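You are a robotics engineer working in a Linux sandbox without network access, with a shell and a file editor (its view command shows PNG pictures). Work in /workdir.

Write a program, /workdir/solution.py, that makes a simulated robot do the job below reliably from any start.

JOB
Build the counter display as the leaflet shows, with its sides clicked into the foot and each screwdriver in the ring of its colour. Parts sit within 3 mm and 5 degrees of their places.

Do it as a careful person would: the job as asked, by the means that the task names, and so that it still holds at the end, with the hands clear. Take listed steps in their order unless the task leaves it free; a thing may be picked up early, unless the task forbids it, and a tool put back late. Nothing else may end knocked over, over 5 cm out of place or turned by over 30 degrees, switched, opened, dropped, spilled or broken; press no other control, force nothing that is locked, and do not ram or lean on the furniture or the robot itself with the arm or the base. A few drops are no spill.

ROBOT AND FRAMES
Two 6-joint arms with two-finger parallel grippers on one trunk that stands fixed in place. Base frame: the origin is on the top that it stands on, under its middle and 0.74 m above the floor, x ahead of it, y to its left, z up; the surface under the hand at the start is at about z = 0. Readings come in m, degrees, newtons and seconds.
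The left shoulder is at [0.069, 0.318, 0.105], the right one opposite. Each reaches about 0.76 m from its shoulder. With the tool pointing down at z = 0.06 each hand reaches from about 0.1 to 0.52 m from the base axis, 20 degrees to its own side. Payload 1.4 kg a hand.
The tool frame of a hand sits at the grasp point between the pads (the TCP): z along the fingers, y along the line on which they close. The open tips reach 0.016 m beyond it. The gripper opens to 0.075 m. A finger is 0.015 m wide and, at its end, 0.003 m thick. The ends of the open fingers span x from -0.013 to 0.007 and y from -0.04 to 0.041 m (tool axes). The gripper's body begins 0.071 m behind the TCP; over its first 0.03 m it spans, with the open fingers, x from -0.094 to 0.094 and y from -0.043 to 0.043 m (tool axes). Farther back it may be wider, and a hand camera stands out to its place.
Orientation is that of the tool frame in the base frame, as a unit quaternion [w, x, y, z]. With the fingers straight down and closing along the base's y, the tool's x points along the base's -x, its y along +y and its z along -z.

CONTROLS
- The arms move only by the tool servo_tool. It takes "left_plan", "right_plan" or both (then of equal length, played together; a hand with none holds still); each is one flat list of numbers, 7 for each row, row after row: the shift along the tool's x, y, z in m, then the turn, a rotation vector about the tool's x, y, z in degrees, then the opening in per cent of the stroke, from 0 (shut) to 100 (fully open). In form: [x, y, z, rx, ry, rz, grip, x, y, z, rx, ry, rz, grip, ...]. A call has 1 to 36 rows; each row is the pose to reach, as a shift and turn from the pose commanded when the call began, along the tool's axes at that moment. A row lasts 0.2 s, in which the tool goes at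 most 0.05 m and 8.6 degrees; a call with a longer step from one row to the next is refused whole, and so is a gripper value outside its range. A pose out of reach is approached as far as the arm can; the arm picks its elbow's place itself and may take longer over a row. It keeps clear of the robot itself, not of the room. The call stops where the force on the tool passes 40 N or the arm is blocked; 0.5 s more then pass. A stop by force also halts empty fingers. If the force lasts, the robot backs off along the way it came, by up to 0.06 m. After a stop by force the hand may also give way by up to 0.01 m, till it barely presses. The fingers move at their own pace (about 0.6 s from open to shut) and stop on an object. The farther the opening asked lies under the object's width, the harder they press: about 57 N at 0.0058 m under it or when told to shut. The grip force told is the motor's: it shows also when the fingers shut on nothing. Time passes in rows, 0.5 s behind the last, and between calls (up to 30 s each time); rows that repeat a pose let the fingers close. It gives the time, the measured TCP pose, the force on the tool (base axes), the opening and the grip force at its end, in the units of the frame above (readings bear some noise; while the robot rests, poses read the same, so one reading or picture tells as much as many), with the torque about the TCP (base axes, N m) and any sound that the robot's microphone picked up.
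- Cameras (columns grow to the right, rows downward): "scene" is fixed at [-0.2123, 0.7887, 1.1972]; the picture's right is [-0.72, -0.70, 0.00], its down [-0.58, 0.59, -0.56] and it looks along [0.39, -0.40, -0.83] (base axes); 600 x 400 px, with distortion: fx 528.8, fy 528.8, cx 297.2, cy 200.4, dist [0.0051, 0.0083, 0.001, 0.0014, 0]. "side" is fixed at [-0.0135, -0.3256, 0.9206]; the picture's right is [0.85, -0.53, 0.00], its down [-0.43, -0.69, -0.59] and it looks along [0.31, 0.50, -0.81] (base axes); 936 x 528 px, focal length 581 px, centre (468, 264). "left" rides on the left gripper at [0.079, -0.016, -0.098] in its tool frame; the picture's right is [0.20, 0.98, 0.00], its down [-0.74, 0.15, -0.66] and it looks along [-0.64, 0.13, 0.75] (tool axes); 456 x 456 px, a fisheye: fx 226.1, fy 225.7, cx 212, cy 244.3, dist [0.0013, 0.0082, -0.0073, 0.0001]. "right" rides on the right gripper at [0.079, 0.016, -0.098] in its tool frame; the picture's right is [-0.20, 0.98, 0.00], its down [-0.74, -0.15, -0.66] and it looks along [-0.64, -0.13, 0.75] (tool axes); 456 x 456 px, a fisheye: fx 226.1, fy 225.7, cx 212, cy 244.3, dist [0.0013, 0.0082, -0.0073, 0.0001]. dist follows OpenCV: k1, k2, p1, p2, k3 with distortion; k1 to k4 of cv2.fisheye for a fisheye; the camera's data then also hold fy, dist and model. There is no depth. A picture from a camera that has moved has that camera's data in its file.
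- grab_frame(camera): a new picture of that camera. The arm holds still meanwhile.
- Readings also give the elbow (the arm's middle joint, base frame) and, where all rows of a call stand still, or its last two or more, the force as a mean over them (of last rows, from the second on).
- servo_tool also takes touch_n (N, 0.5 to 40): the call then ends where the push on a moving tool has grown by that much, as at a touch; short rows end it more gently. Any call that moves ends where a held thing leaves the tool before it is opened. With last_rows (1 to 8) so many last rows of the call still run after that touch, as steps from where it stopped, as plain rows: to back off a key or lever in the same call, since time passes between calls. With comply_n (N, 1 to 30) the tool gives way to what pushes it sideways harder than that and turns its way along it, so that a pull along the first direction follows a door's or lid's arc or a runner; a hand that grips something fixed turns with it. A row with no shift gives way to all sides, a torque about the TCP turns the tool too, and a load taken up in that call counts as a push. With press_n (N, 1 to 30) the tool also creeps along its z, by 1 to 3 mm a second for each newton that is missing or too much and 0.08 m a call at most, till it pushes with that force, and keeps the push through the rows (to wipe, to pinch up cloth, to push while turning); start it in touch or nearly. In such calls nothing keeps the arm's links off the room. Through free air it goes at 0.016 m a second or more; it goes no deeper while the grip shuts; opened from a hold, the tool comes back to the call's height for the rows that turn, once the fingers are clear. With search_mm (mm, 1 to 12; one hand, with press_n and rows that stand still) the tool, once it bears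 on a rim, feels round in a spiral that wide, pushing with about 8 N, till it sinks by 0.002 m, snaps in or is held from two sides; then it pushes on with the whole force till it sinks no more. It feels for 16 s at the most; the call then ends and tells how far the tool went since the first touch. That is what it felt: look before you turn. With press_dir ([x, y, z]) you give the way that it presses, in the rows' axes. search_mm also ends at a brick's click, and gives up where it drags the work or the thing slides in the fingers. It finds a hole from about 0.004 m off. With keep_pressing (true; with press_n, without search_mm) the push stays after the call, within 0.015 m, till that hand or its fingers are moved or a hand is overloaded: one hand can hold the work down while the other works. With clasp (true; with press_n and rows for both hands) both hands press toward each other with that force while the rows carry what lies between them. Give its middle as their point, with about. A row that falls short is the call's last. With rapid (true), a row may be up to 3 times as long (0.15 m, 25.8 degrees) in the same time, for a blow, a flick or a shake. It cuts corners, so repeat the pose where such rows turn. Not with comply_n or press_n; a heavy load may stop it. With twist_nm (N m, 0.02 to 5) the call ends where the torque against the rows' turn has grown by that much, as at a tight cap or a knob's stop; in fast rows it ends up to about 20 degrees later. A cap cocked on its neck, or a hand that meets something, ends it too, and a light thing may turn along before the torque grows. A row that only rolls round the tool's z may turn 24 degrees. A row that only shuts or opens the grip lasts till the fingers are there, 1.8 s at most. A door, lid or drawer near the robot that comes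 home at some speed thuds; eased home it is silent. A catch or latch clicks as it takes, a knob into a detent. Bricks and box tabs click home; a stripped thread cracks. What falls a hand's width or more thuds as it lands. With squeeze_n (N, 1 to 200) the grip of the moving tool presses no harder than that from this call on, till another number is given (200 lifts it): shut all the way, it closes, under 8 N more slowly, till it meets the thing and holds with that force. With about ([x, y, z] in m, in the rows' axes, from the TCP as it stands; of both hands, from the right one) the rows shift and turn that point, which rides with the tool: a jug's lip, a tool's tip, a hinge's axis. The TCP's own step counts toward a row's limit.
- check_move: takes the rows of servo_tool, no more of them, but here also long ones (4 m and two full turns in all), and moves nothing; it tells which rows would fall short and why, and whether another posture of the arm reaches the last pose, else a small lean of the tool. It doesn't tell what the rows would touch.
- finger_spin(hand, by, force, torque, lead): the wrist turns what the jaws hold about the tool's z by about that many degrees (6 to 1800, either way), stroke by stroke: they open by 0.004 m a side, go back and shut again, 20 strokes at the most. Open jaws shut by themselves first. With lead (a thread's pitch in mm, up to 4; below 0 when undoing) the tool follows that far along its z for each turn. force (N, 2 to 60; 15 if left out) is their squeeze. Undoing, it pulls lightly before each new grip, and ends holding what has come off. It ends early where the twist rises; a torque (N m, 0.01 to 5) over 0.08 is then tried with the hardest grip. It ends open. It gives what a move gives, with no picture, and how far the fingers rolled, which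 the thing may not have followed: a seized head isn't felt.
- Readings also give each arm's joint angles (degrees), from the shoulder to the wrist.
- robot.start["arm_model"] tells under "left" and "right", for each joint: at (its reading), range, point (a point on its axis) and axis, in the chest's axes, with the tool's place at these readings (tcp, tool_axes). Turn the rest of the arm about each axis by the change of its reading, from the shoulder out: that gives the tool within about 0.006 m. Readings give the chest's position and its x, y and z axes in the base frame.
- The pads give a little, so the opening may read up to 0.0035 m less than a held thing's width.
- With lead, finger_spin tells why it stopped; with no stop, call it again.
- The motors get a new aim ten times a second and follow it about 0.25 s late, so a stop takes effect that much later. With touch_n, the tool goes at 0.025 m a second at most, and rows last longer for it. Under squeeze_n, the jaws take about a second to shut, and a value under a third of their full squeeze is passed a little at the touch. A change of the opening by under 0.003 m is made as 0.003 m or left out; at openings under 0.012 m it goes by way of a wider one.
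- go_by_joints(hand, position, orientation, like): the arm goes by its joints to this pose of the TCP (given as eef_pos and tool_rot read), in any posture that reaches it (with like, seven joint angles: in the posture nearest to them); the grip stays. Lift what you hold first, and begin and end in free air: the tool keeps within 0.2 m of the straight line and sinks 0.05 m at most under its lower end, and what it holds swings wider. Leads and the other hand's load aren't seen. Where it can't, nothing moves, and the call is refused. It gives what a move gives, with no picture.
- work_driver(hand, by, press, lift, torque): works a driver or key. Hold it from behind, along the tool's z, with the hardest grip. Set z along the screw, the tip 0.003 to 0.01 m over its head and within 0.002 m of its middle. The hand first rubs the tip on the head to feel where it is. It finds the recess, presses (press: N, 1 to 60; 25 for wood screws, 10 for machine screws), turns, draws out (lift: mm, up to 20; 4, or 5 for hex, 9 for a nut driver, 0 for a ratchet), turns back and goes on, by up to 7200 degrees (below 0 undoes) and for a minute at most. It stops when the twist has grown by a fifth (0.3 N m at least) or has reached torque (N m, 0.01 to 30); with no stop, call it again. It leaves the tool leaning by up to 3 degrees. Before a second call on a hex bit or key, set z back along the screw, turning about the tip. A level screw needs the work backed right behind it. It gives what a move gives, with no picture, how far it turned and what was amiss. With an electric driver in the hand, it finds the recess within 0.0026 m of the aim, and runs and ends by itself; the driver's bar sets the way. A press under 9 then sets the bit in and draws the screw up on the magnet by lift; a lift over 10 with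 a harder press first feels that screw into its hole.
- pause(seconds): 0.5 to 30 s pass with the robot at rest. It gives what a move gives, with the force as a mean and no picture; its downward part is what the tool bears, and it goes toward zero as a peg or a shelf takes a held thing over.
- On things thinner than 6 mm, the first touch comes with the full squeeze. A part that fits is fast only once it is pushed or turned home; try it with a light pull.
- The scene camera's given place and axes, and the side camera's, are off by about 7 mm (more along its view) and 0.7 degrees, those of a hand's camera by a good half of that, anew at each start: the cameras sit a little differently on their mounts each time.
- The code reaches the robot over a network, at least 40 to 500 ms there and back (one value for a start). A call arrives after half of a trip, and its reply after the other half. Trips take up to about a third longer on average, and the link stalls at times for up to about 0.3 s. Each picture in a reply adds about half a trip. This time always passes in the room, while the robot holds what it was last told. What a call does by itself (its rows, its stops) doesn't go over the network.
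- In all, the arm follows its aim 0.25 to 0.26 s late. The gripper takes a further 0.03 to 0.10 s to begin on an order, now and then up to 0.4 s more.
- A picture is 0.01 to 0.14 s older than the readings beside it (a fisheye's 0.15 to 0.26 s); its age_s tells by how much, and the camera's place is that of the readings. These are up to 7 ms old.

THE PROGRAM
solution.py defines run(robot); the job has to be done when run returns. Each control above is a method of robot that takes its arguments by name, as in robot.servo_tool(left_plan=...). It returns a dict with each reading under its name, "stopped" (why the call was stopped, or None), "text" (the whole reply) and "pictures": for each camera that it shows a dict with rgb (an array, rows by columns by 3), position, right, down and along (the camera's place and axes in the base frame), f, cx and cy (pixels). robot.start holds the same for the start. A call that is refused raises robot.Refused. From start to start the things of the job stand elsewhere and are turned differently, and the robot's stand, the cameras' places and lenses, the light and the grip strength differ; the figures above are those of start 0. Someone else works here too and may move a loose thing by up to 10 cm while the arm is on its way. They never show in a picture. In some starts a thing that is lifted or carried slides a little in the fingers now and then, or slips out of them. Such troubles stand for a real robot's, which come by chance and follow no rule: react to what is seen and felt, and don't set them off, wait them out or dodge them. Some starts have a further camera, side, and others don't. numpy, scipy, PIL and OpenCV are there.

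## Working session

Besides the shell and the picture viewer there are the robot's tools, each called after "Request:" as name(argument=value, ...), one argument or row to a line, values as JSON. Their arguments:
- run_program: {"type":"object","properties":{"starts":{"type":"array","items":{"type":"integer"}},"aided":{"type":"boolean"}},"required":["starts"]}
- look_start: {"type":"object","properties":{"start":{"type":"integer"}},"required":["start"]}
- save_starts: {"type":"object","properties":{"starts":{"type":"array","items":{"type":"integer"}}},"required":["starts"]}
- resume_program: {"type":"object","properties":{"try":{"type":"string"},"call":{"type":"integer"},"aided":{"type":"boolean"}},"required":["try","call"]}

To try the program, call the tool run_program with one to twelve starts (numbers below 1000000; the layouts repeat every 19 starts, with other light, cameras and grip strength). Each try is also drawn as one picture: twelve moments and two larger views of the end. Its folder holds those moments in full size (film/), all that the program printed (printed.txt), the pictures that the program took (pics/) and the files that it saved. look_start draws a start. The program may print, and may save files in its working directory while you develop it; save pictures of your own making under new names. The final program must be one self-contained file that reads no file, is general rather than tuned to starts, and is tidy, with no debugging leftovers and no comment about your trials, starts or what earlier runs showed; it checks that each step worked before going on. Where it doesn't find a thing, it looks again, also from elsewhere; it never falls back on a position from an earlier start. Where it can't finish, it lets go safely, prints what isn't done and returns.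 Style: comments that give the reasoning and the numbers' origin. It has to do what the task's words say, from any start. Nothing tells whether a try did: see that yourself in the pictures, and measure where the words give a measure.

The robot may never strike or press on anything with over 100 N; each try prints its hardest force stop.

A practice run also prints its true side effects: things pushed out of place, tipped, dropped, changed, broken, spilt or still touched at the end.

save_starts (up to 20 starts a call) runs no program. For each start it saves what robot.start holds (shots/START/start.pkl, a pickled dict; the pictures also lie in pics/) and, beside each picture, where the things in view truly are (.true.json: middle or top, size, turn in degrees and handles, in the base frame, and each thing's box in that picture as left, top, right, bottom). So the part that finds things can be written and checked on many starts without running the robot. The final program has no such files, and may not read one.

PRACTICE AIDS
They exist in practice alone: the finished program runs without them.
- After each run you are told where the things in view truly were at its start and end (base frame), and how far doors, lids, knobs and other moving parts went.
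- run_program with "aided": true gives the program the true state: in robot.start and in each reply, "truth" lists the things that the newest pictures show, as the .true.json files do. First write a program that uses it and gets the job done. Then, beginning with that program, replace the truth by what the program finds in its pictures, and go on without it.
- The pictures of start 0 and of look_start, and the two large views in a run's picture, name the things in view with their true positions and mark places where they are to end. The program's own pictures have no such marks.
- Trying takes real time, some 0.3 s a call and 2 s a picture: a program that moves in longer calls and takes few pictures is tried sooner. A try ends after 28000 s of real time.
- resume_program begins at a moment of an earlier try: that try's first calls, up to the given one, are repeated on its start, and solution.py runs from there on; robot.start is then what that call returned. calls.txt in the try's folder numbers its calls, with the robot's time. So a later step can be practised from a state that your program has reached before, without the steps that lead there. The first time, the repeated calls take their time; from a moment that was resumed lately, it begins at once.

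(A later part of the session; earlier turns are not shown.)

View /workdir/v/a.png

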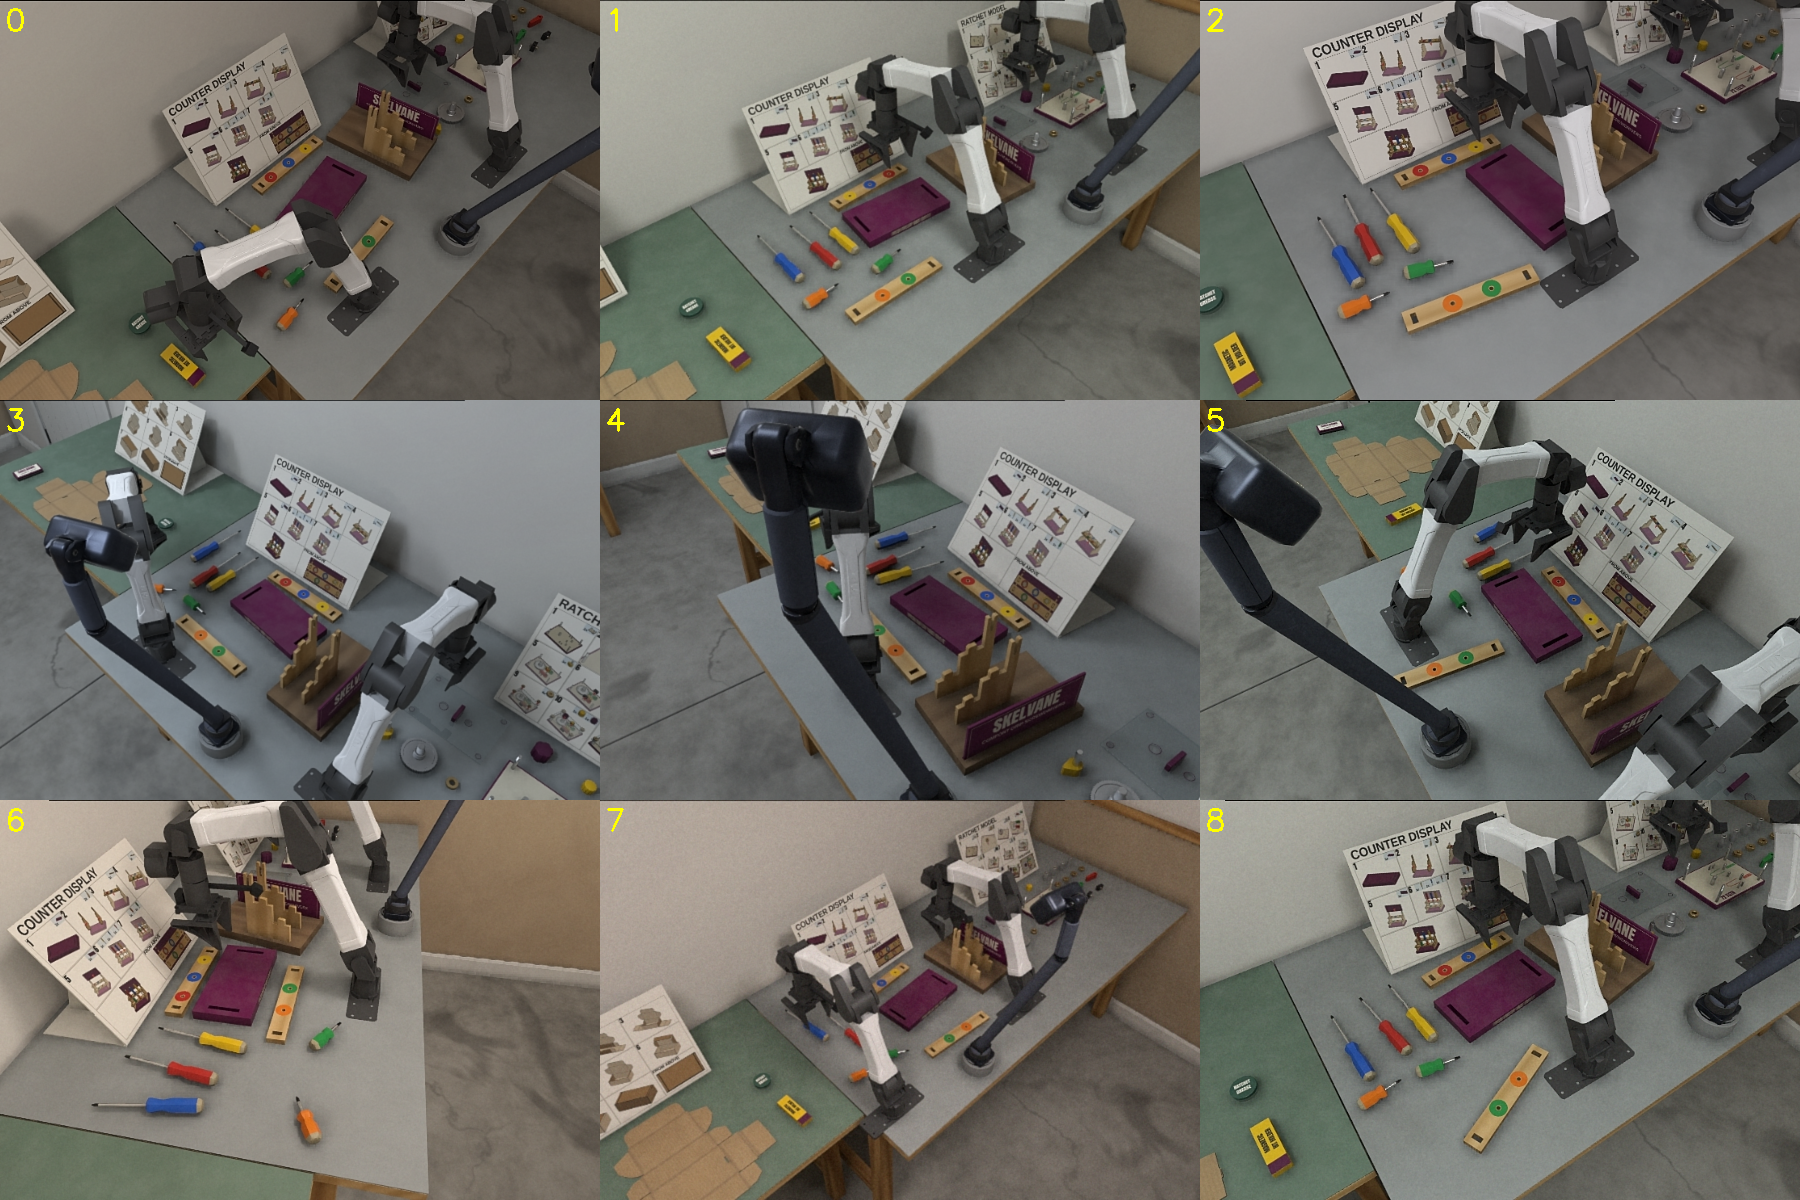

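View /workdir/v/b.png

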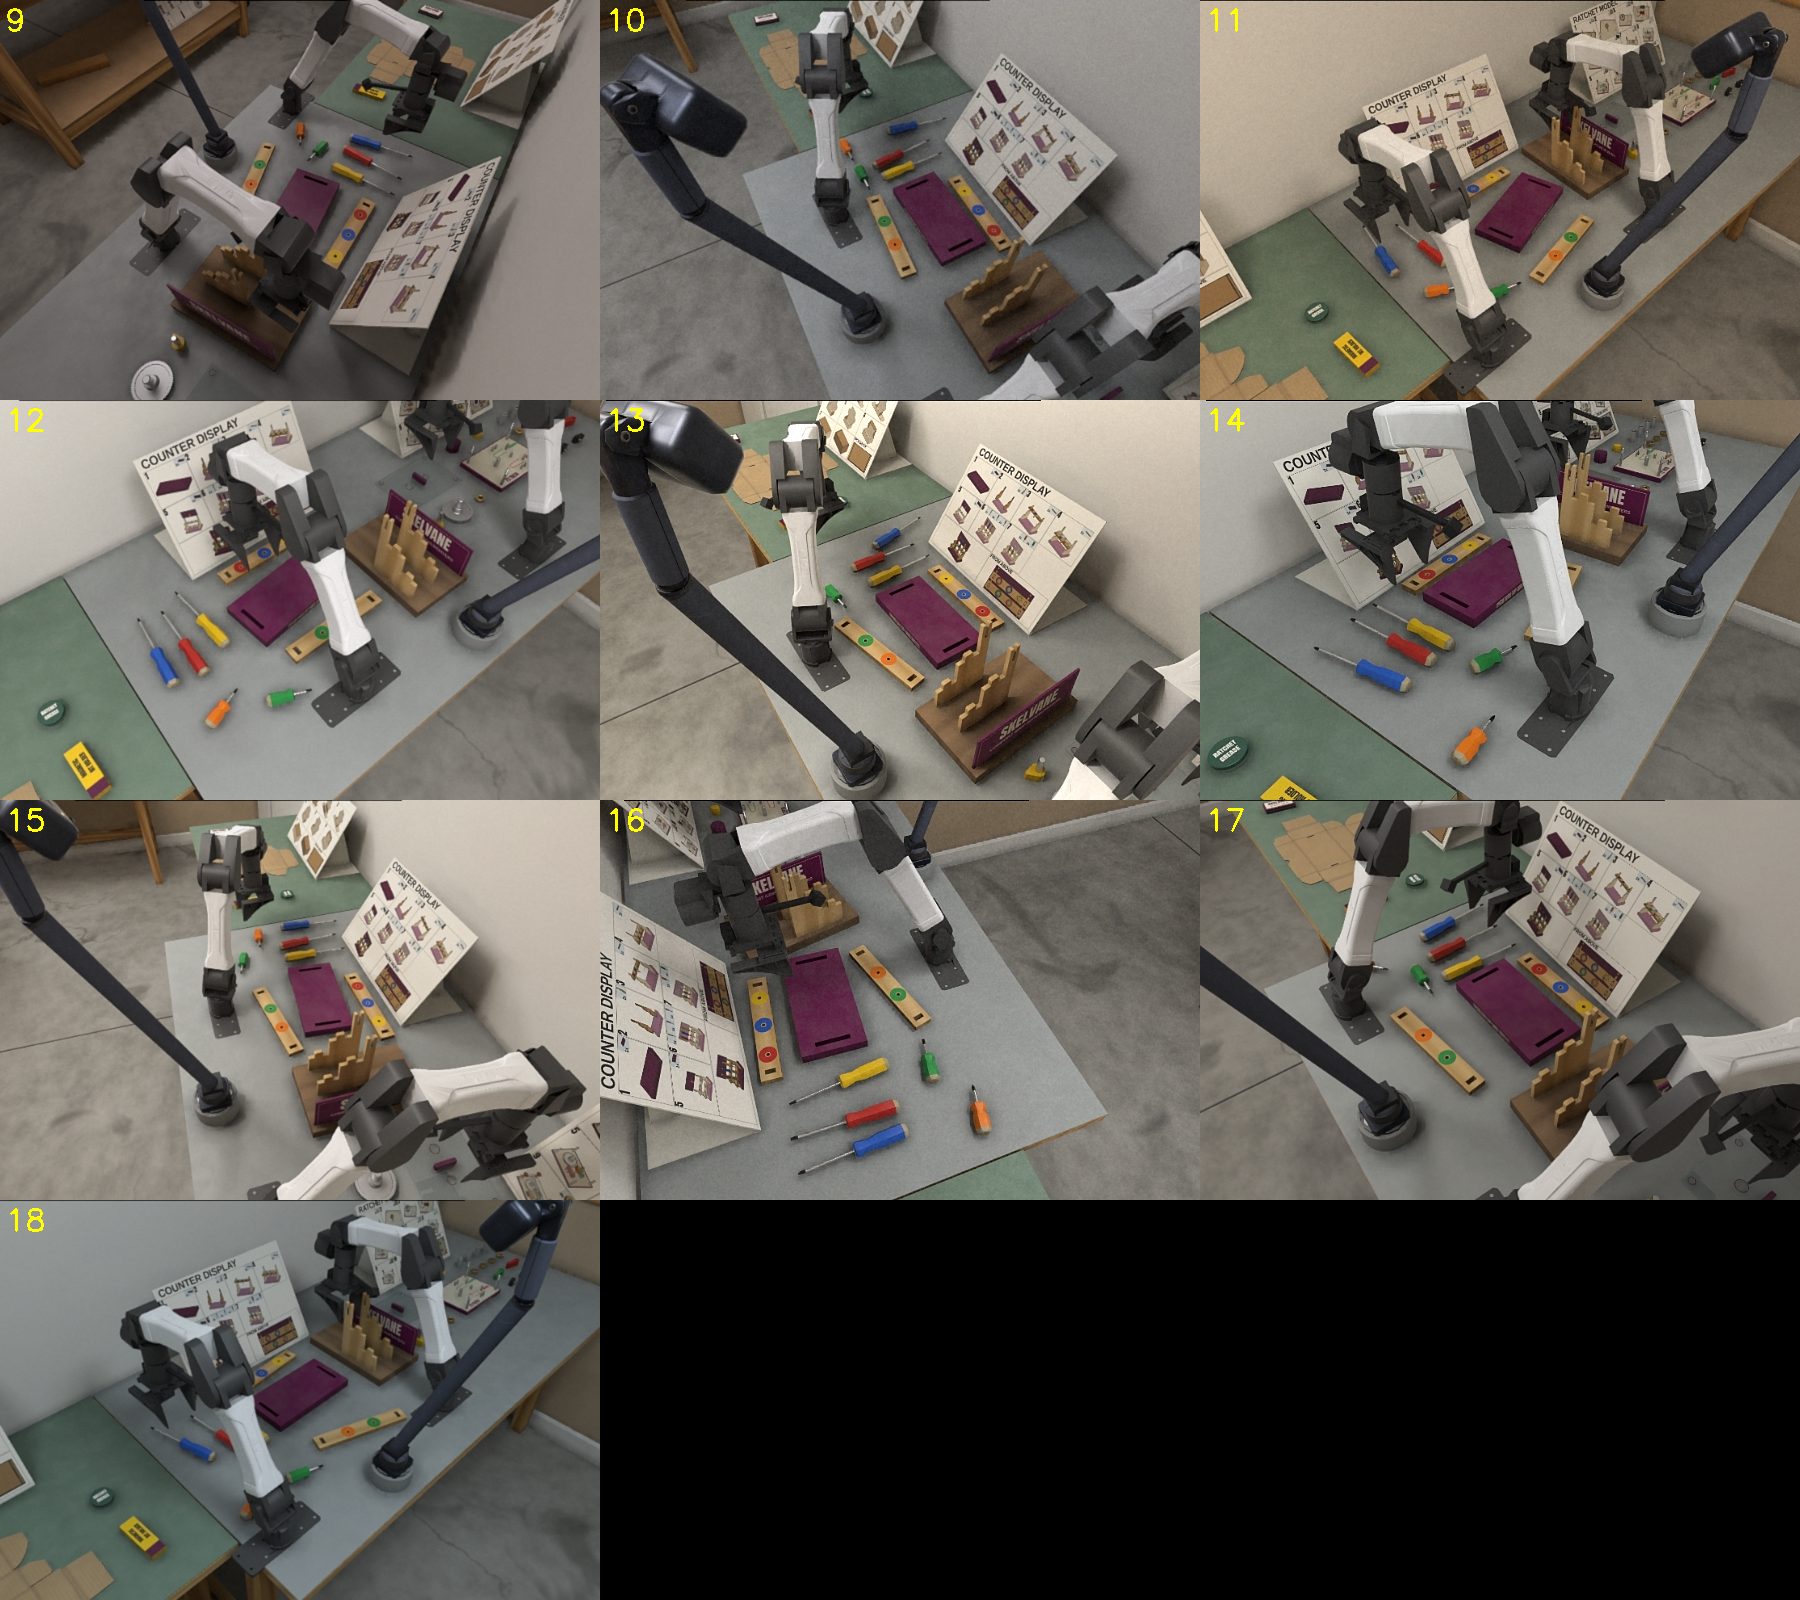

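```bash
cd /workdir; mkdir -p dev; cat > dev/k0.py <<'EOF'
import pickle, numpy as np
from scipy.spatial.transform import Rotation as Rot
np.set_printoptions(precision=4, suppress=True, linewidth=160)
def fk_all(m,q):
    T=np.eye(4); out=[]
    for i in range(7):
        a=np.array(m['axis'][i]); p=np.array(m['point'][i])
        out.append(((T@np.r_[p,1])[:3],T[:3,:3]@a))
        if np.linalg.norm(a)<.5: continue
        R=Rot.from_rotvec(a/np.linalg.norm(a)*np.radians(q[i]-m['at'][i])).as_matrix()
        E=np.eye(4);E[:3,:3]=R;E[:3,3]=p-R@p; T=T@E
    return out,(T@np.r_[m['tcp'],1])[:3],T[:3,:3]@np.array(m['tool_axes']).T
for s in (0,3,17):
    d=pickle.load(open(f'shots/{s}/start.pkl','rb'))
    for h in ('left','right'):
        o,p,R=fk_all(d['arm_model'][h],[0,0,0,90,90,90,0])
        print(s,h,p); print(R.ravel())
        if s==0:
            for a in o: print('   ',*a)
EOF
python3 dev/k0.py
python3 -c "
import pickle,cv2,numpy as np
ims=[]
for s,c,b in ((14,'scene',(80,0,330,210)),(12,'scene',(170,20,420,230)),(17,'scene',(200,0,450,210)),(11,'scene',(100,80,350,290))):
    d=pickle.load(open(f'/workdir/shots/{s}/start.pkl','rb'))
    im=d['pictures'][c]['rgb'][b[1]:b[3],b[0]:b[2],::-1]
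    ims.append(cv2.resize((255*(im/255.)**.6).astype('uint8'),None,fx=3,fy=3,interpolation=cv2.INTER_CUBIC))
cv2.imwrite('/workdir/v/a.png',np.vstack([np.hstack(ims[:2]),np.hstack(ims[2:])]))
"
```

```text
0 left [0.2809 0.3001 0.0837]
[-1.      0.0001 -0.0001  0.0001  1.     -0.0001  0.0001 -0.     -1.    ]
    [ 0.06    0.3    -0.0409] [ 0.  0. -1.]
    [ 0.08    0.2999 -0.    ] [0. 1. 0.]
    [ 0.08    0.2999 -0.    ] [0. 0. 0.]
    [0.08   0.2999 0.264 ] [ 0.  1. -0.]
    [0.3249 0.3    0.324 ] [0. 1. 0.]
    [0.3645 0.2999 0.25  ] [ 1.     -0.0001 -0.0001]
    [0.3249 0.3    0.2147] [0.0001 0.0001 1.    ]
0 right [ 0.2809 -0.3     0.0838]
[-1.      0.     -0.     -0.      1.      0.      0.0001 -0.0001 -1.    ]
    [ 0.06   -0.3    -0.0409] [0. 0. 1.]
    [ 0.08   -0.2999 -0.    ] [-0.0001  1.      0.    ]
    [ 0.08   -0.2999  0.    ] [0. 0. 0.]
    [ 0.08   -0.3     0.2641] [-0.0001  1.      0.    ]
    [ 0.3249 -0.3     0.324 ] [-0.0001  1.      0.    ]
    [ 0.3645 -0.3     0.25  ] [-1.     -0.0001  0.0001]
    [ 0.325  -0.3     0.2147] [-0.  0. -1.]
3 left [0.281  0.3    0.0838]
[-1.  0. -0.  0.  1. -0.  0. -0. -1.]
3 right [ 0.2809 -0.3     0.0837]
[-1.      0.     -0.     -0.      1.     -0.0001  0.     -0.     -1.    ]
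17 left [0.2809 0.3    0.0837]
[-1.     -0.0001 -0.0001 -0.0001  1.     -0.0001  0.0001 -0.0001 -1.    ]
17 right [ 0.281  -0.3     0.0837]
[-1.     -0.0001 -0.     -0.0001  1.      0.      0.      0.0001 -1.    ]
```

View /workdir/v/a.png

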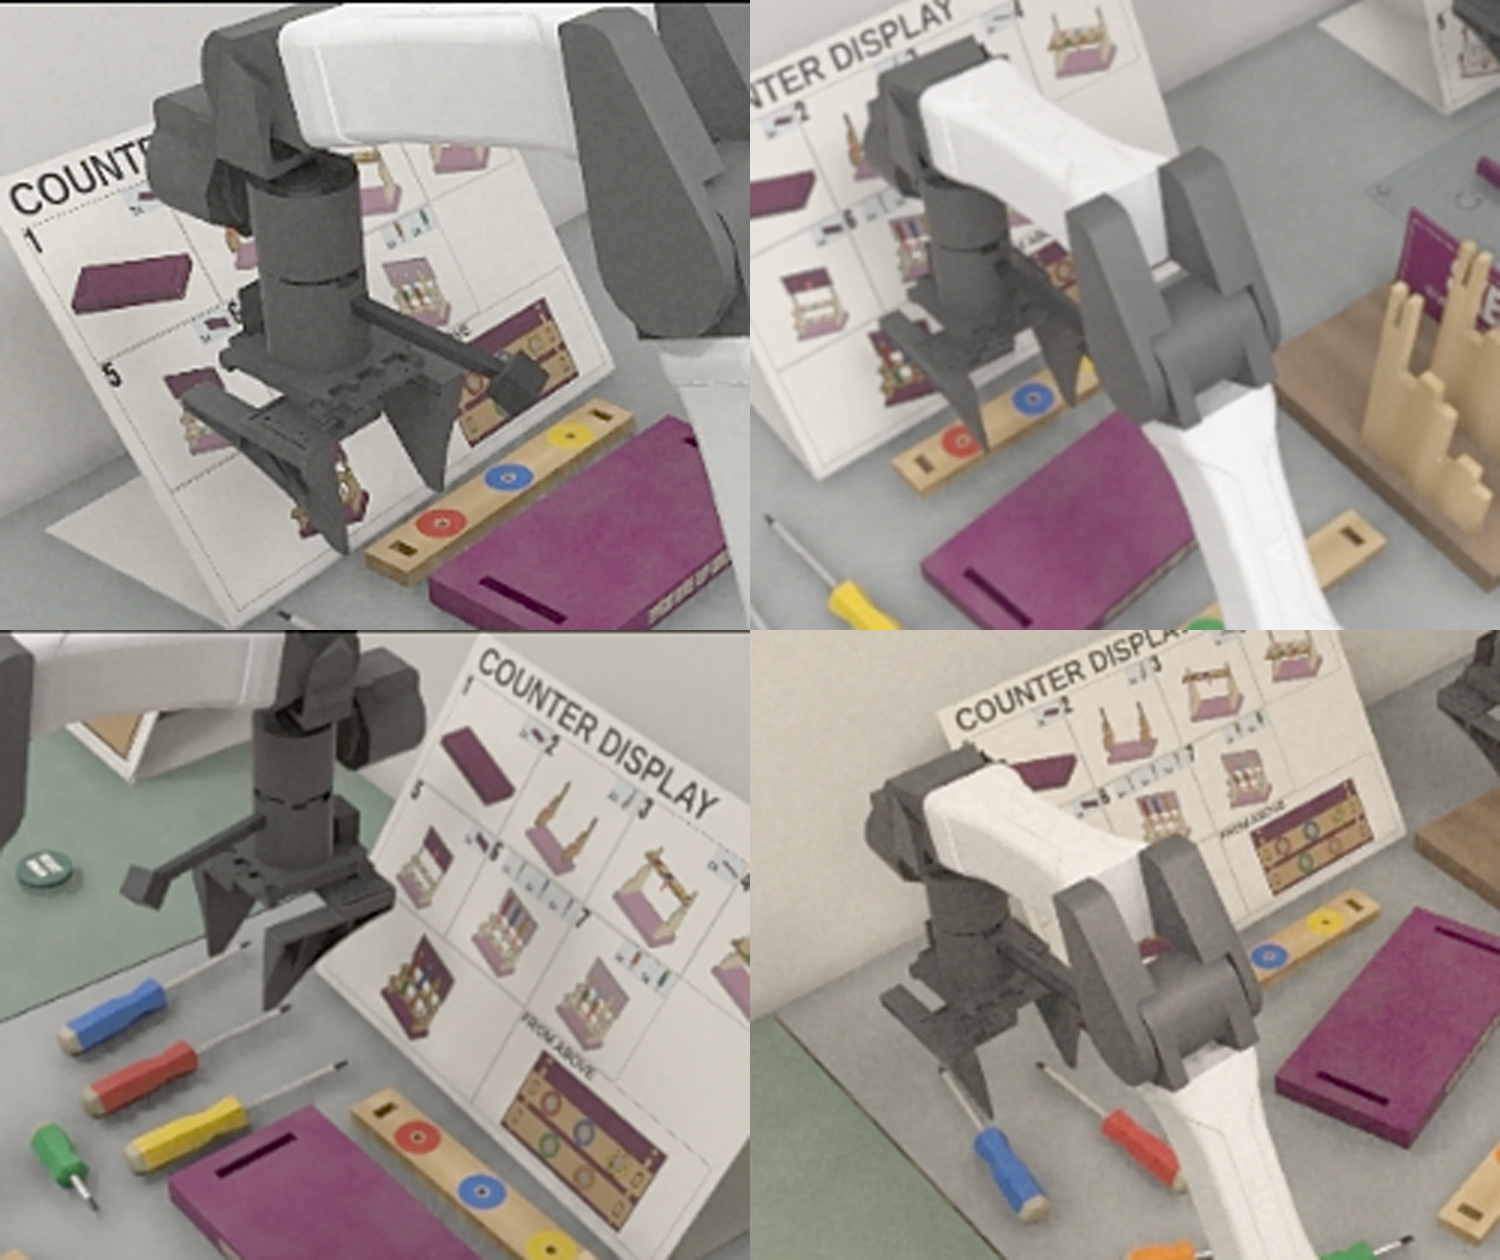

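```bash
cd /workdir; mkdir -p src; cat > dev/base0.py <<'EOF'
import time, pickle
import numpy as np
import cv2
from scipy.spatial.transform import Rotation as Rot
np.set_printoptions(precision=4, suppress=True, linewidth=160)
def rx(a): return Rot.from_euler('x',a,degrees=True).as_matrix()
def ry(a): return Rot.from_euler('y',a,degrees=True).as_matrix()
def rz(a): return Rot.from_euler('z',a,degrees=True).as_matrix()
DOWN=np.diag([-1.,1,-1])
def pose(R,p):
    T=np.eye(4);T[:3,:3]=R;T[:3,3]=p;return T
def inv(T): return pose(T[:3,:3].T,-T[:3,:3].T@T[:3,3])
BASE={'left':np.array([.06,.3,.1051]),'right':np.array([.06,-.3,.1051])}
LO=np.array([-148,-88,2,-88,-88,-118.]);HI=np.array([148,118,175,88,88,118.])
def fk(h,a):
    R=rz(a[0]);p=BASE[h]+R@[.02,0,0]
    R=R@ry(a[1]);p=p+R@[0,0,.264]
    R=R@ry(a[2]-90);p=p+R@[.245,0,.06]
    R=R@ry(a[3]-90);p=p+R@[0,0,-.074]
    R=R@rx(-a[4])@DOWN@rz(a[5])
    return pose(R,p+R@[.044,0,.1663])
def ik(h,T):
    R=T[:3,:3];W=T[:3,3]-R@[.044,0,.1663]-BASE[h]
    a1=np.degrees(np.arctan2(W[1],W[0]));z=rz(-a1)@R[:,2]
    a5=-np.degrees(np.arcsin(z[1]));phi=np.arctan2(z[0],z[2])%(2*np.pi)
    r=np.hypot(W[0],W[1])-.02-.074*np.sin(phi);hh=W[2]-.074*np.cos(phi)
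    L1,L2=.264,np.hypot(.245,.06);c=(r*r+hh*hh-L1*L1-L2*L2)/(2*L1*L2)
    e=np.arccos(np.clip(c,-1,1));a2=np.degrees(np.arctan2(r,hh)-np.arctan2(L2*np.sin(e),L1+L2*np.cos(e)))
    a3=np.degrees(e+np.arctan2(.06,.245));a4=np.degrees(phi)-a2-a3
    M=(rz(a1)@ry(np.degrees(phi)-180)@rx(-a5)@DOWN).T@R
    a=np.array([a1,a2,a3,a4,a5,np.degrees(np.arctan2(M[1,0],M[0,0]))])
    return a,(c<1 and (a>LO).all() and (a<HI).all())
def to_read(h,a):
    s=-1 if h=='left' else 1
    return [s*a[0],a[1],0,a[2],a[3],90+s*a[4],s*a[5]]
def from_read(h,j):
    s=-1 if h=='left' else 1
    return np.array([s*j[0],j[1],j[3],j[4],s*(j[5]-90),s*j[6]])
def meas(r,h):
    q=r[h+'_tool_rot'];return pose(Rot.from_quat([q[1],q[2],q[3],q[0]]).as_matrix(),r[h+'_eef_pos'])
def quat(T):
    q=Rot.from_matrix(T[:3,:3]).as_quat();return [q[3],q[0],q[1],q[2]]
def tool(p,az=0,tilt=0,roll=0,lean=0): return pose(rz(az)@ry(-tilt)@rx(-lean)@DOWN@rz(roll),p)
def diff(A,B):
    return np.r_[(B[:3,3]-A[:3,3])*1000,np.degrees(Rot.from_matrix(B[:3,:3]@A[:3,:3].T).as_rotvec())]
EOF
cat > dev/e1.py <<'EOF'
def run(robot):
    log=[]
    def go(h,T,shot=True):
        a,ok=ik(h,T)
        if not ok: print('no ik',a); return
        t=time.time()
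        try: r=robot.go_by_joints(hand=h,position=list(T[:3,3]),orientation=quat(T),like=to_read(h,a))
        except robot.Refused as e: print('refused',e); return
        print('go',a.round(1),(from_read(h,r[h+'_joint angles'])-a).round(1),diff(T,meas(r,h)).round(1),r['time'],r['stopped'],r[h+'_force'],round(time.time()-t,1))
        if shot:
            t=time.time();r=robot.grab_frame(camera=h);log.append(r);print('  pic',round(time.time()-t,1),r['time'])
        return r
    r=robot.servo_tool(left_plan=[0,0,-.02,0,0,0,100,0,0,-.03,0,0,0,100])
    print(r['text'],list(r),list(r['pictures']))
    r=go('left',tool([.45,.27,.22],0,45));print(r['text']); print(r.keys())
    for y in (.16,.27,.38):
        go('left',tool([.55,y,.21],0,55))
    for y in (.38,.27,.16):
        go('left',tool([.51,y,.125],0,45))
    go('left',tool([.45,.27,.22],0,45),False)
    go('left',tool([.34,.27,.15],0,10))
    go('left',tool([.34,.37,.08],0,0))
    go('left',tool([.34,.17,.08],0,0))
    go('left',tool([.45,.3,.08],0,0))
    go('left',tool([.36,.5,.1],20,0))
    go('left',tool([.33,.3,.2],0,30),False)
    go('left',tool([.26,.13,.2],-70,50))
    go('left',tool([.24,.12,.14],-70,40))
    go('left',tool([.24,.10,.26],-60,40))
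    go('right',tool([.35,-.25,.22],30,40),False)
    go('right',tool([.25,-.09,.21],70,55))
    go('right',tool([.25,-.15,.16],70,45))
    go('right',tool([.30,-.03,.27],50,50))
    pickle.dump(log,open('log.pkl','wb'))
EOF
cat dev/base0.py dev/e1.py > solution.py; python3 -c "
from solution import *
d=pickle.load(open('shots/0/start.pkl','rb'))
for h in ('left','right'):
    a=from_read(h,d[h+'_joint angles']);T=meas(d,h);print(a,ik(h,T),diff(T,fk(h,a)))
a=np.array([10,20,80,30,40,50.]);print(ik('left',fk('left',a)))
"
```

```text
[62.2 21.3 82.5 74.8 -0.3 62. ] (array([62.1753, 21.4048, 82.3745, 74.8986, -0.4418, 61.9512]), np.True_) [ 0.164  -0.2052 -0.0335  0.003  -0.1605 -0.0274]
[ 0.4 26.7 73.3 81.8 -0.2  1. ] (array([ 0.3799, 26.6678, 73.2625, 81.9002, -0.2504,  0.9489]), np.True_) [ 0.2799  0.0136 -0.4012 -0.0518 -0.0307 -0.0294]
(array([10., 20., 80., 30., 40., 50.]), np.True_)
```

Request:
run_program(
  starts=[12],
  aided=true,
)

```text
start 12: the program crashed; ended at 3 s after 3 calls; force stops 0; side effects: none; picture: runs/002_start12/film.png
truly, at the start (base frame, m): display foot middle [0.336, 0.272, 0.013], turned -82.0 degrees; display sign middle [0.243, -0.081, 0.06], turned 0.0 degrees; green stubby screwdriver middle [0.13, 0.425, 0.013], turned -23.0 degrees; orange stubby screwdriver middle [0.193, 0.544, 0.013], turned 19.0 degrees; two-hole rail middle [0.202, 0.238, 0.007], turned -89.0 degrees; red screwdriver middle [0.376, 0.531, 0.013], turned 89.0 degrees; blue screwdriver middle [0.393, 0.589, 0.013], turned 85.0 degrees; yellow screwdriver middle [0.405, 0.468, 0.013], turned 95.0 degrees; three-hole rail middle [0.471, 0.24, 0.007], turned -89.0 degrees; stepped display side middle [0.203, 0.059, 0.101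], turned -90.0 degrees; stepped display side middle [0.203, -0.011, 0.101], turned -90.0 degrees; clear model cover middle [0.425, -0.27, 0.012], turned -90.0 degrees; toothed ratchet wheel middle [0.275, -0.26, 0.025], turned -90.0 degrees; wide bronze bush middle [0.27, -0.35, 0.005], turned -90.0 degrees; yellow selector cam middle [0.265, -0.173, 0.029], turned -20.0 degrees; display leaflet middle [0.616, 0.215, 0.133], turned -89.0 degrees
truly, at the end (base frame, m): display foot middle [0.336, 0.272, 0.013], turned -82.0 degrees; display sign middle [0.243, -0.081, 0.06], turned 0.0 degrees; green stubby screwdriver middle [0.13, 0.425, 0.013], turned -23.0 degrees; orange stubby screwdriver middle [0.193, 0.544, 0.013], turned 19.0 degrees; two-hole rail middle [0.202, 0.238, 0.007], turned -89.0 degrees; red screwdriver middle [0.376, 0.531, 0.013], turned 89.0 degrees; blue screwdriver middle [0.393, 0.589, 0.013], turned 85.0 degrees; yellow screwdriver middle [0.405, 0.468, 0.013], turned 95.0 degrees; three-hole rail middle [0.471, 0.24, 0.007], turned -89.0 degrees; stepped display side middle [0.203, 0.059, 0.101], turned -90.0 degrees; stepped display side middle [0.203, -0.011, 0.101], turned -90.0 degrees; clear model cover middle [0.425, -0.27, 0.012], turned -90.0 degrees; toothed ratchet wheel middle [0.275, -0.26, 0.025], turned -90.0 degrees; wide bronze bush middle [0.27, -0.35, 0.005], turned -90.0 degrees; display leaflet middle [0.616, 0.215, 0.133], turned -89.0 degrees; yellow selector cam middle [0.265, -0.173, 0.029], turned -20.0 degrees
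time: 1.1
left_eef_pos: [0.41, 0.297, 0.1314]
left_tool_rot: [0.019, 0.0, 1.0, 0.002]
left_force: [-10.9, 0.1, -5.8]
left_moment: [-0.03, -0.43, -0.05]
left_width: 0.075
left_grasp_force: 0.1
left_joint angles: [0.5, 25.7, 0.0, 71.2, 80.9, 90.2, 0.5]
left_elbow: [0.194, 0.299, 0.3429]
right_eef_pos: [0.3983, -0.2963, 0.1193]
right_tool_rot: [-0.015, 0.001, 1.0, 0.004]
right_force: [-0.1, 0.3, -0.4]
right_moment: [0.0, 0.0, -0.01]
right_width: 0.075
right_grasp_force: 0.1
right_joint angles: [0.4, 26.5, 0.0, 73.4, 81.8, 89.6, 0.5]
right_elbow: [0.1981, -0.299, 0.341]
left joints allow a turn about the tool's z of: [120.0, -120.0]
chest position: [-0.0001, -0.0001, 0.105]
chest axes: [[1.0, 0.0, 0.0], [0.0, 1.0, 0.0], [0.0, 0.0, 1.0]] ['stopped', 'text', 'time', 'left_eef_pos', 'left_tool_rot', 'left_force', 'left_moment', 'left_width', 'left_grasp_force', 'left_joint angles', 'left_elbow', 'right_eef_pos', 'right_tool_rot', 'right_force', 'right_moment', 'right_width', 'right_grasp_force', 'right_joint angles', 'right_elbow', "left joints allow a turn about the tool's z of", 'chest position', 'chest axes', 'truth', 'pictures'] []
go [-5.6 -3.  94.8 43.4 -4.  -4. ] [ 0.2 -0.1 -1.2  0.8  0.8  0.1] [ 0.1 -0.1  6.5 -0.6 -0.4 -0.4] 2.4 None [1.1, 0.7, 1.1] 0.4
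Traceback (most recent call last):
  File "solution.py", line 60, in run
    r=go('left',tool([.45,.27,.22],0,45));print(r['text']); print(r.keys())
  File "solution.py", line 56, in go
    t=time.time();r=robot.grab_frame(camera=h);log.append(r);print('  pic',round(time.time()-t,1),r['time'])
                                                                                                  ~^^^^^^^^
KeyError: 'time'
```

```bash
cd /workdir; sed -i "s/r=robot.grab_frame(camera=h);log.append(r);print('  pic',round(time.time()-t,1),r\['time'\])/g=robot.grab_frame(camera=h);log.append((r,g))/; s/print(r\['text'\],list(r),list(r\['pictures'\]))/pass/; s/;print(r\['text'\]); print(r.keys())/;print(log[0][1]['text'],log[0][1].keys())/" dev/e1.py; cat dev/base0.py dev/e1.py > solution.py
```

```text
(no output)
```

Request:
run_program(
  starts=[12],
  aided=true,
)

```text
start 12: the program ran to its end; ended at 34 s after 40 calls; force stops 0; side effects: none; picture: runs/003_start12/film.png
truly, at the start (base frame, m): display foot middle [0.336, 0.272, 0.013], turned -82.0 degrees; display sign middle [0.243, -0.081, 0.06], turned 0.0 degrees; green stubby screwdriver middle [0.13, 0.425, 0.013], turned -23.0 degrees; orange stubby screwdriver middle [0.193, 0.544, 0.013], turned 19.0 degrees; two-hole rail middle [0.202, 0.238, 0.007], turned -89.0 degrees; red screwdriver middle [0.376, 0.531, 0.013], turned 89.0 degrees; blue screwdriver middle [0.393, 0.589, 0.013], turned 85.0 degrees; yellow screwdriver middle [0.405, 0.468, 0.013], turned 95.0 degrees; three-hole rail middle [0.471, 0.24, 0.007], turned -89.0 degrees; stepped display side middle [0.203, 0.059, 0.101], turned -90.0 degrees; stepped display side middle [0.203, -0.011, 0.101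], turned -90.0 degrees; clear model cover middle [0.425, -0.27, 0.012], turned -90.0 degrees; toothed ratchet wheel middle [0.275, -0.26, 0.025], turned -90.0 degrees; wide bronze bush middle [0.27, -0.35, 0.005], turned -90.0 degrees; yellow selector cam middle [0.265, -0.173, 0.029], turned -20.0 degrees; display leaflet middle [0.616, 0.215, 0.133], turned -89.0 degrees
truly, at the end (base frame, m): display foot middle [0.336, 0.272, 0.013], turned -82.0 degrees; display sign middle [0.243, -0.081, 0.06], turned 0.0 degrees; green stubby screwdriver middle [0.13, 0.425, 0.013], turned -23.0 degrees; orange stubby screwdriver middle [0.193, 0.544, 0.013], turned 19.0 degrees; two-hole rail middle [0.202, 0.238, 0.007], turned -89.0 degrees; red screwdriver middle [0.376, 0.531, 0.013], turned 89.0 degrees; blue screwdriver middle [0.393, 0.589, 0.013], turned 85.0 degrees; yellow screwdriver middle [0.405, 0.468, 0.013], turned 95.0 degrees; three-hole rail middle [0.471, 0.24, 0.007], turned -89.0 degrees; stepped display side middle [0.203, 0.059, 0.101], turned -90.0 degrees; stepped display side middle [0.203, -0.011, 0.101], turned -90.0 degrees; slotted panel rest middle [0.243, -0.011, 0.013], turned -90.0 degrees; yellow selector cam middle [0.265, -0.173, 0.029], turned -20.0 degrees; toothed ratchet wheel middle [0.275, -0.26, 0.025], turned -90.0 degrees; clear model cover middle [0.425, -0.27, 0.012], turned -90.0 degrees; display leaflet middle [0.616, 0.215, 0.133], turned -89.0 degrees
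0.2  0.7 -0.7  0.7 -0.1 -0.1] [ 1.2  2.  -2.9  0.   0.7  0.4] 5.5 None [7.9, -0.2, 3.5] 0.3
go [11.9 12.2 86.7 26.7  9.7  6.9] [ 0.1 -0.1  0.1 -0.2 -0.1 -0. ] [-0.2  1.   0.6  0.2 -0.   0.2] 7.0 None [-6.5, -1.6, -3.8] 0.3
go [ 12.4  11.2 101.1  23.4   8.7   8.8] [-0.3  0.4 -0.4  0.3 -0.  -0.2] [ 1.3 -1.7 -1.2 -0.3  0.3  0. ] 8.6 None [8.8, 3.0, 2.9] 0.3
go [ -4.7   9.5 103.3  22.4  -3.3  -3.3] [-0.2  0.4 -0.2 -0.1 -0.1  0. ] [ 1.1 -0.8 -1.9  0.   0.2 -0.1] 10.1 None [-0.9, 0.2, -1.4] 0.3
go [-21.1  15.1  96.   25.9 -14.7 -15.2] [-0.1 -0.3  0.2 -0.4 -0.1  0. ] [-0.1 -1.3  1.8 -0.2 -0.5 -0.2] 11.6 None [-6.0, 2.9, -1.7] 0.3
go [-5.6 -3.  94.8 43.4 -4.  -4. ] [-0.1 -0.6 -1.2 -0.2 -0.2 -0. ] [ 2.3  0.3 12.  -0.  -1.9  0.1] 13.2 None [2.0, 0.2, 2.6] 0.3
go [-5.8  2.7 95.3 72.1 -1.  -5.7] [-0.1 -0.2 -0.2  0.1 -0.5  0.2] [ 0.3  1.5  1.5  0.5 -0.3 -0.2] 14.3 None [-6.4, 1.3, -5.0] 0.3
go [12.2 13.7 99.5 66.8 -0.  12.2] [ 0.2 -0.  -0.3 -0.1 -0.4  0. ] [ 1.1  2.5  1.   0.5 -0.3  0.2] 15.8 None [4.7, 0.6, 2.4] 0.3
go [-21.9  17.5  94.6  67.9  -0.  -21.9] [-0.  -0.4  0.3 -0.4  0.  -0.3] [ 0.2 -0.6  0.6 -0.2 -0.5  0.3] 17.6 None [-2.4, 1.4, 0.4] 0.4
go [ 0.  37.8 64.4 77.7 -0.   0. ] [ 0.2 -0.6  1.8 -1.4 -0.2 -0.1] [-1.   2.  -3.9  0.2 -0.3  0.3] 19.2 None [-5.6, 0.4, -2.7] 0.4
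go [32.2 29.8 72.5 77.6 -0.  12.2] [ 0.3  0.6 -1.   0.5 -0.6 -0.1] [-0.3  4.3  0.7  0.5  0.3  0.5] 20.9 None [6.2, 5.1, 2.1] 0.4
go [  0.  -16.3 103.5  62.7  -0.    0. ] [-0.   0.4 -0.1  1.   0.1  0.1] [-2.7 -0.2 -2.1 -0.1  1.1 -0. ] 22.8 None [4.1, 0.5, 3.1] 0.4
go [-24.8 -29.3 118.8  50.4  32.9  32.9] [ 0.2  0.5 -0.4  0.3 -0.2 -0.5] [1.5 0.6 0.1 0.2 0.6 0.6] 24.0 None [2.5, -0.9, 2.6] 0.5
go [-35.7 -27.8 127.5  45.6  21.3  27.6] [ 0.2 -0.1 -0.2  0.1 -0.1 -0.3] [ 0.8  0.6  1.6 -0.2 -0.   0.5] 25.5 None [5.0, 1.0, 3.3] 0.3
go [-43.6 -20.   95.3  65.8  10.4  12.7] [ 0.1 -0.2  0.3 -0.1 -0.1  0.1] [ 0.2  0.8 -0.9  0.2 -0.1  0.1] 27.2 None [-0.5, 2.2, -4.1] 0.4
go [  3.4 -17.1 103.   57.2 -16.7 -21. ] [-0.2  0.1 -0.1 -0.1  0.1  0.3] [ 0.9 -1.2  0.3  0.1  0.  -0.5] 29.0 None [-1.1, 1.0, -1.6] 0.4
go [ 34.8 -31.1 121.5  40.2 -28.2 -22. ] [ 0.1  0.3 -0.4  0.2  0.2 -0.1] [ 1.2  0.4  0.9 -0.2 -0.1 -0.1] 30.3 None [2.6, -1.6, -0.3] 0.5
go [ 23.2 -31.1 126.1  50.7 -31.  -37. ] [ 0.3 -0.4  0.  -0.5  0.5  0.4] [ 1.1  0.4  1.3  0.  -0.6 -0.3] 31.8 None [2.8, 4.1, 3.7] 0.3
go [ 47.7 -10.6  92.6  48.   -1.7  -1.4] [-0.2  0.  -0.   0.3 -0.5 -0.2] [-0.4 -0.8 -1.  -0.1  0.3  0.3] 33.5 None [-1.8, -3.8, -7.1] 0.4
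```

```bash
cd /workdir; ls runs/003_start12 runs/003_start12/pics | head -40; head -c 1500 runs/003_start12/printed.txt; head -5 runs/003_start12/calls.txt; cat > dev/sheet.py <<'EOF'
import sys,glob,cv2,numpy as np
def sheet(ims,cols,out,scale=1,gamma=.8,rot=True):
    o=[]
    for im in ims:
        if rot: im=im[::-1,::-1]
        im=(255*(im/255.)**gamma).astype('uint8')
        o.append(cv2.resize(im,None,fx=scale,fy=scale,interpolation=cv2.INTER_CUBIC))
    while len(o)%cols:o.append(o[0]*0)
    cv2.imwrite(out,np.vstack([np.hstack(o[i:i+cols]) for i in range(0,len(o),cols)]))
EOF
python3 -c "
import sys;sys.path.insert(0,'dev')
from sheet import *
import pickle
L=pickle.load(open('runs/003_start12/log.pkl','rb'))
ims=[g['pictures'][list(g['pictures'])[0]]['rgb'][:,:,::-1] for r,g in L]
print(len(ims))
sheet([i[20:300,60:380] for i in ims[1:7]],3,'v/a.png',2)
sheet(ims[7:],4,'v/b.png',1)
"
```

```text
runs/003_start12:
calls.txt
film
film.png
log.pkl
pics
printed.txt
solution.py

runs/003_start12/pics:
000_left.json
000_left.png
000_right.json
000_right.png
000_scene.json
000_scene.png
000_side.json
000_side.png
003_left.json
003_left.png
005_left.json
005_left.png
008_left.json
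008_left.png
010_left.json
010_left.png
012_left.json
012_left.png
014_left.json
014_left.png
017_left.json
017_left.png
020_left.json
020_left.png
022_left.json
022_left.png
025_left.json
025_left.png
027_left.json
027_left.png
go [-5.6 -3.  94.8 43.4 -4.  -4. ] [ 0.2 -0.3 -1.2  0.7  0.7  0.2] [-0.2  0.2  8.4 -0.4 -0.6 -0.3] 2.4 None [1.4, -0.4, 2.3] 0.3
taken dict_keys(['stopped', 'text', 'taken', 'truth', 'pictures'])
go [-20.3  16.3  81.3  29.2 -16.5 -12. ] [-0.  -0.1  0.1  0.1  0.1 -0.3] [-0.5 -0.3 -0.2 -0.2  0.1  0.2] 3.9 None [-7.7, 4.5, -3.9] 0.3
go [-4.5 10.5 88.9 25.7 -3.7 -2.6] [ 0.2  0.7 -0.7  0.7 -0.1 -0.1] [ 1.2  2.  -2.9  0.   0.7  0.4] 5.5 None [7.9, -0.2, 3.5] 0.3
go [11.9 12.2 86.7 26.7  9.7  6.9] [ 0.1 -0.1  0.1 -0.2 -0.1 -0. ] [-0.2  1.   0.6  0.2 -0.   0.2] 7.0 None [-6.5, -1.6, -3.8] 0.3
go [ 12.4  11.2 101.1  23.4   8.7   8.8] [-0.3  0.4 -0.4  0.3 -0.  -0.2] [ 1.3 -1.7 -1.2 -0.3  0.3  0. ] 8.6 None [8.8, 3.0, 2.9] 0.3
go [ -4.7   9.5 103.3  22.4  -3.3  -3.3] [-0.2  0.4 -0.2 -0.1 -0.1  0. ] [ 1.1 -0.8 -1.9  0.   0.2 -0.1] 10.1 None [-0.9, 0.2, -1.4] 0.3
go [-21.1  15.1  96.   25.9 -14.7 -15.2] [-0.1 -0.3  0.2 -0.4 -0.1  0. ] [-0.1 -1.3  1.8 -0.2 -0.5 -0.2] 11.6 None [-6.0, 2.9, -1.7] 0.3
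go [-5.6 -3.  94.8 43.4 -4.  -4. ] [-0.1 -0.6 -1.2 -0.2 -0.2 -0. ] [ 2.3  0.3 12.  -0.  -1.9  0.1] 13.2 None [2.0, 0.2, 2.6] 0.3
go [-5.8  2.7 95.3 72.1 -1.  -5.7] [-0.1 -0.2 -0.2  0.1 -0.5  0.2] [ 0.3  1.5  1.5  0.5 -0.3 -0.2] 14.3 None [-6.4, 1.3, -5.0] 0.3
go [12.2 13.7 99.5 66.8 -0.  12.2] [ 0.2 -0.  -0.3 -0.1 -0.4  0. ] [ 1.1  2.5  1.   0.5 -0.3  0.2] 15.8 None [4.7, 0.6, 2.4] 0.3
go [-21.9  17.5  94.6  67.9  -0.  -21.9] [-0.  -0.4  0.3 -0.4  0.  -0.3] [ 0.2 -0.6  0.6 -0.2 -0.5  0.3] 17.6 N1 1.1 s servo_tool
2 2.4 s go_by_joints
3 2.6 s grab_frame
4 3.9 s go_by_joints
5 4.2 s grab_frame
18
```

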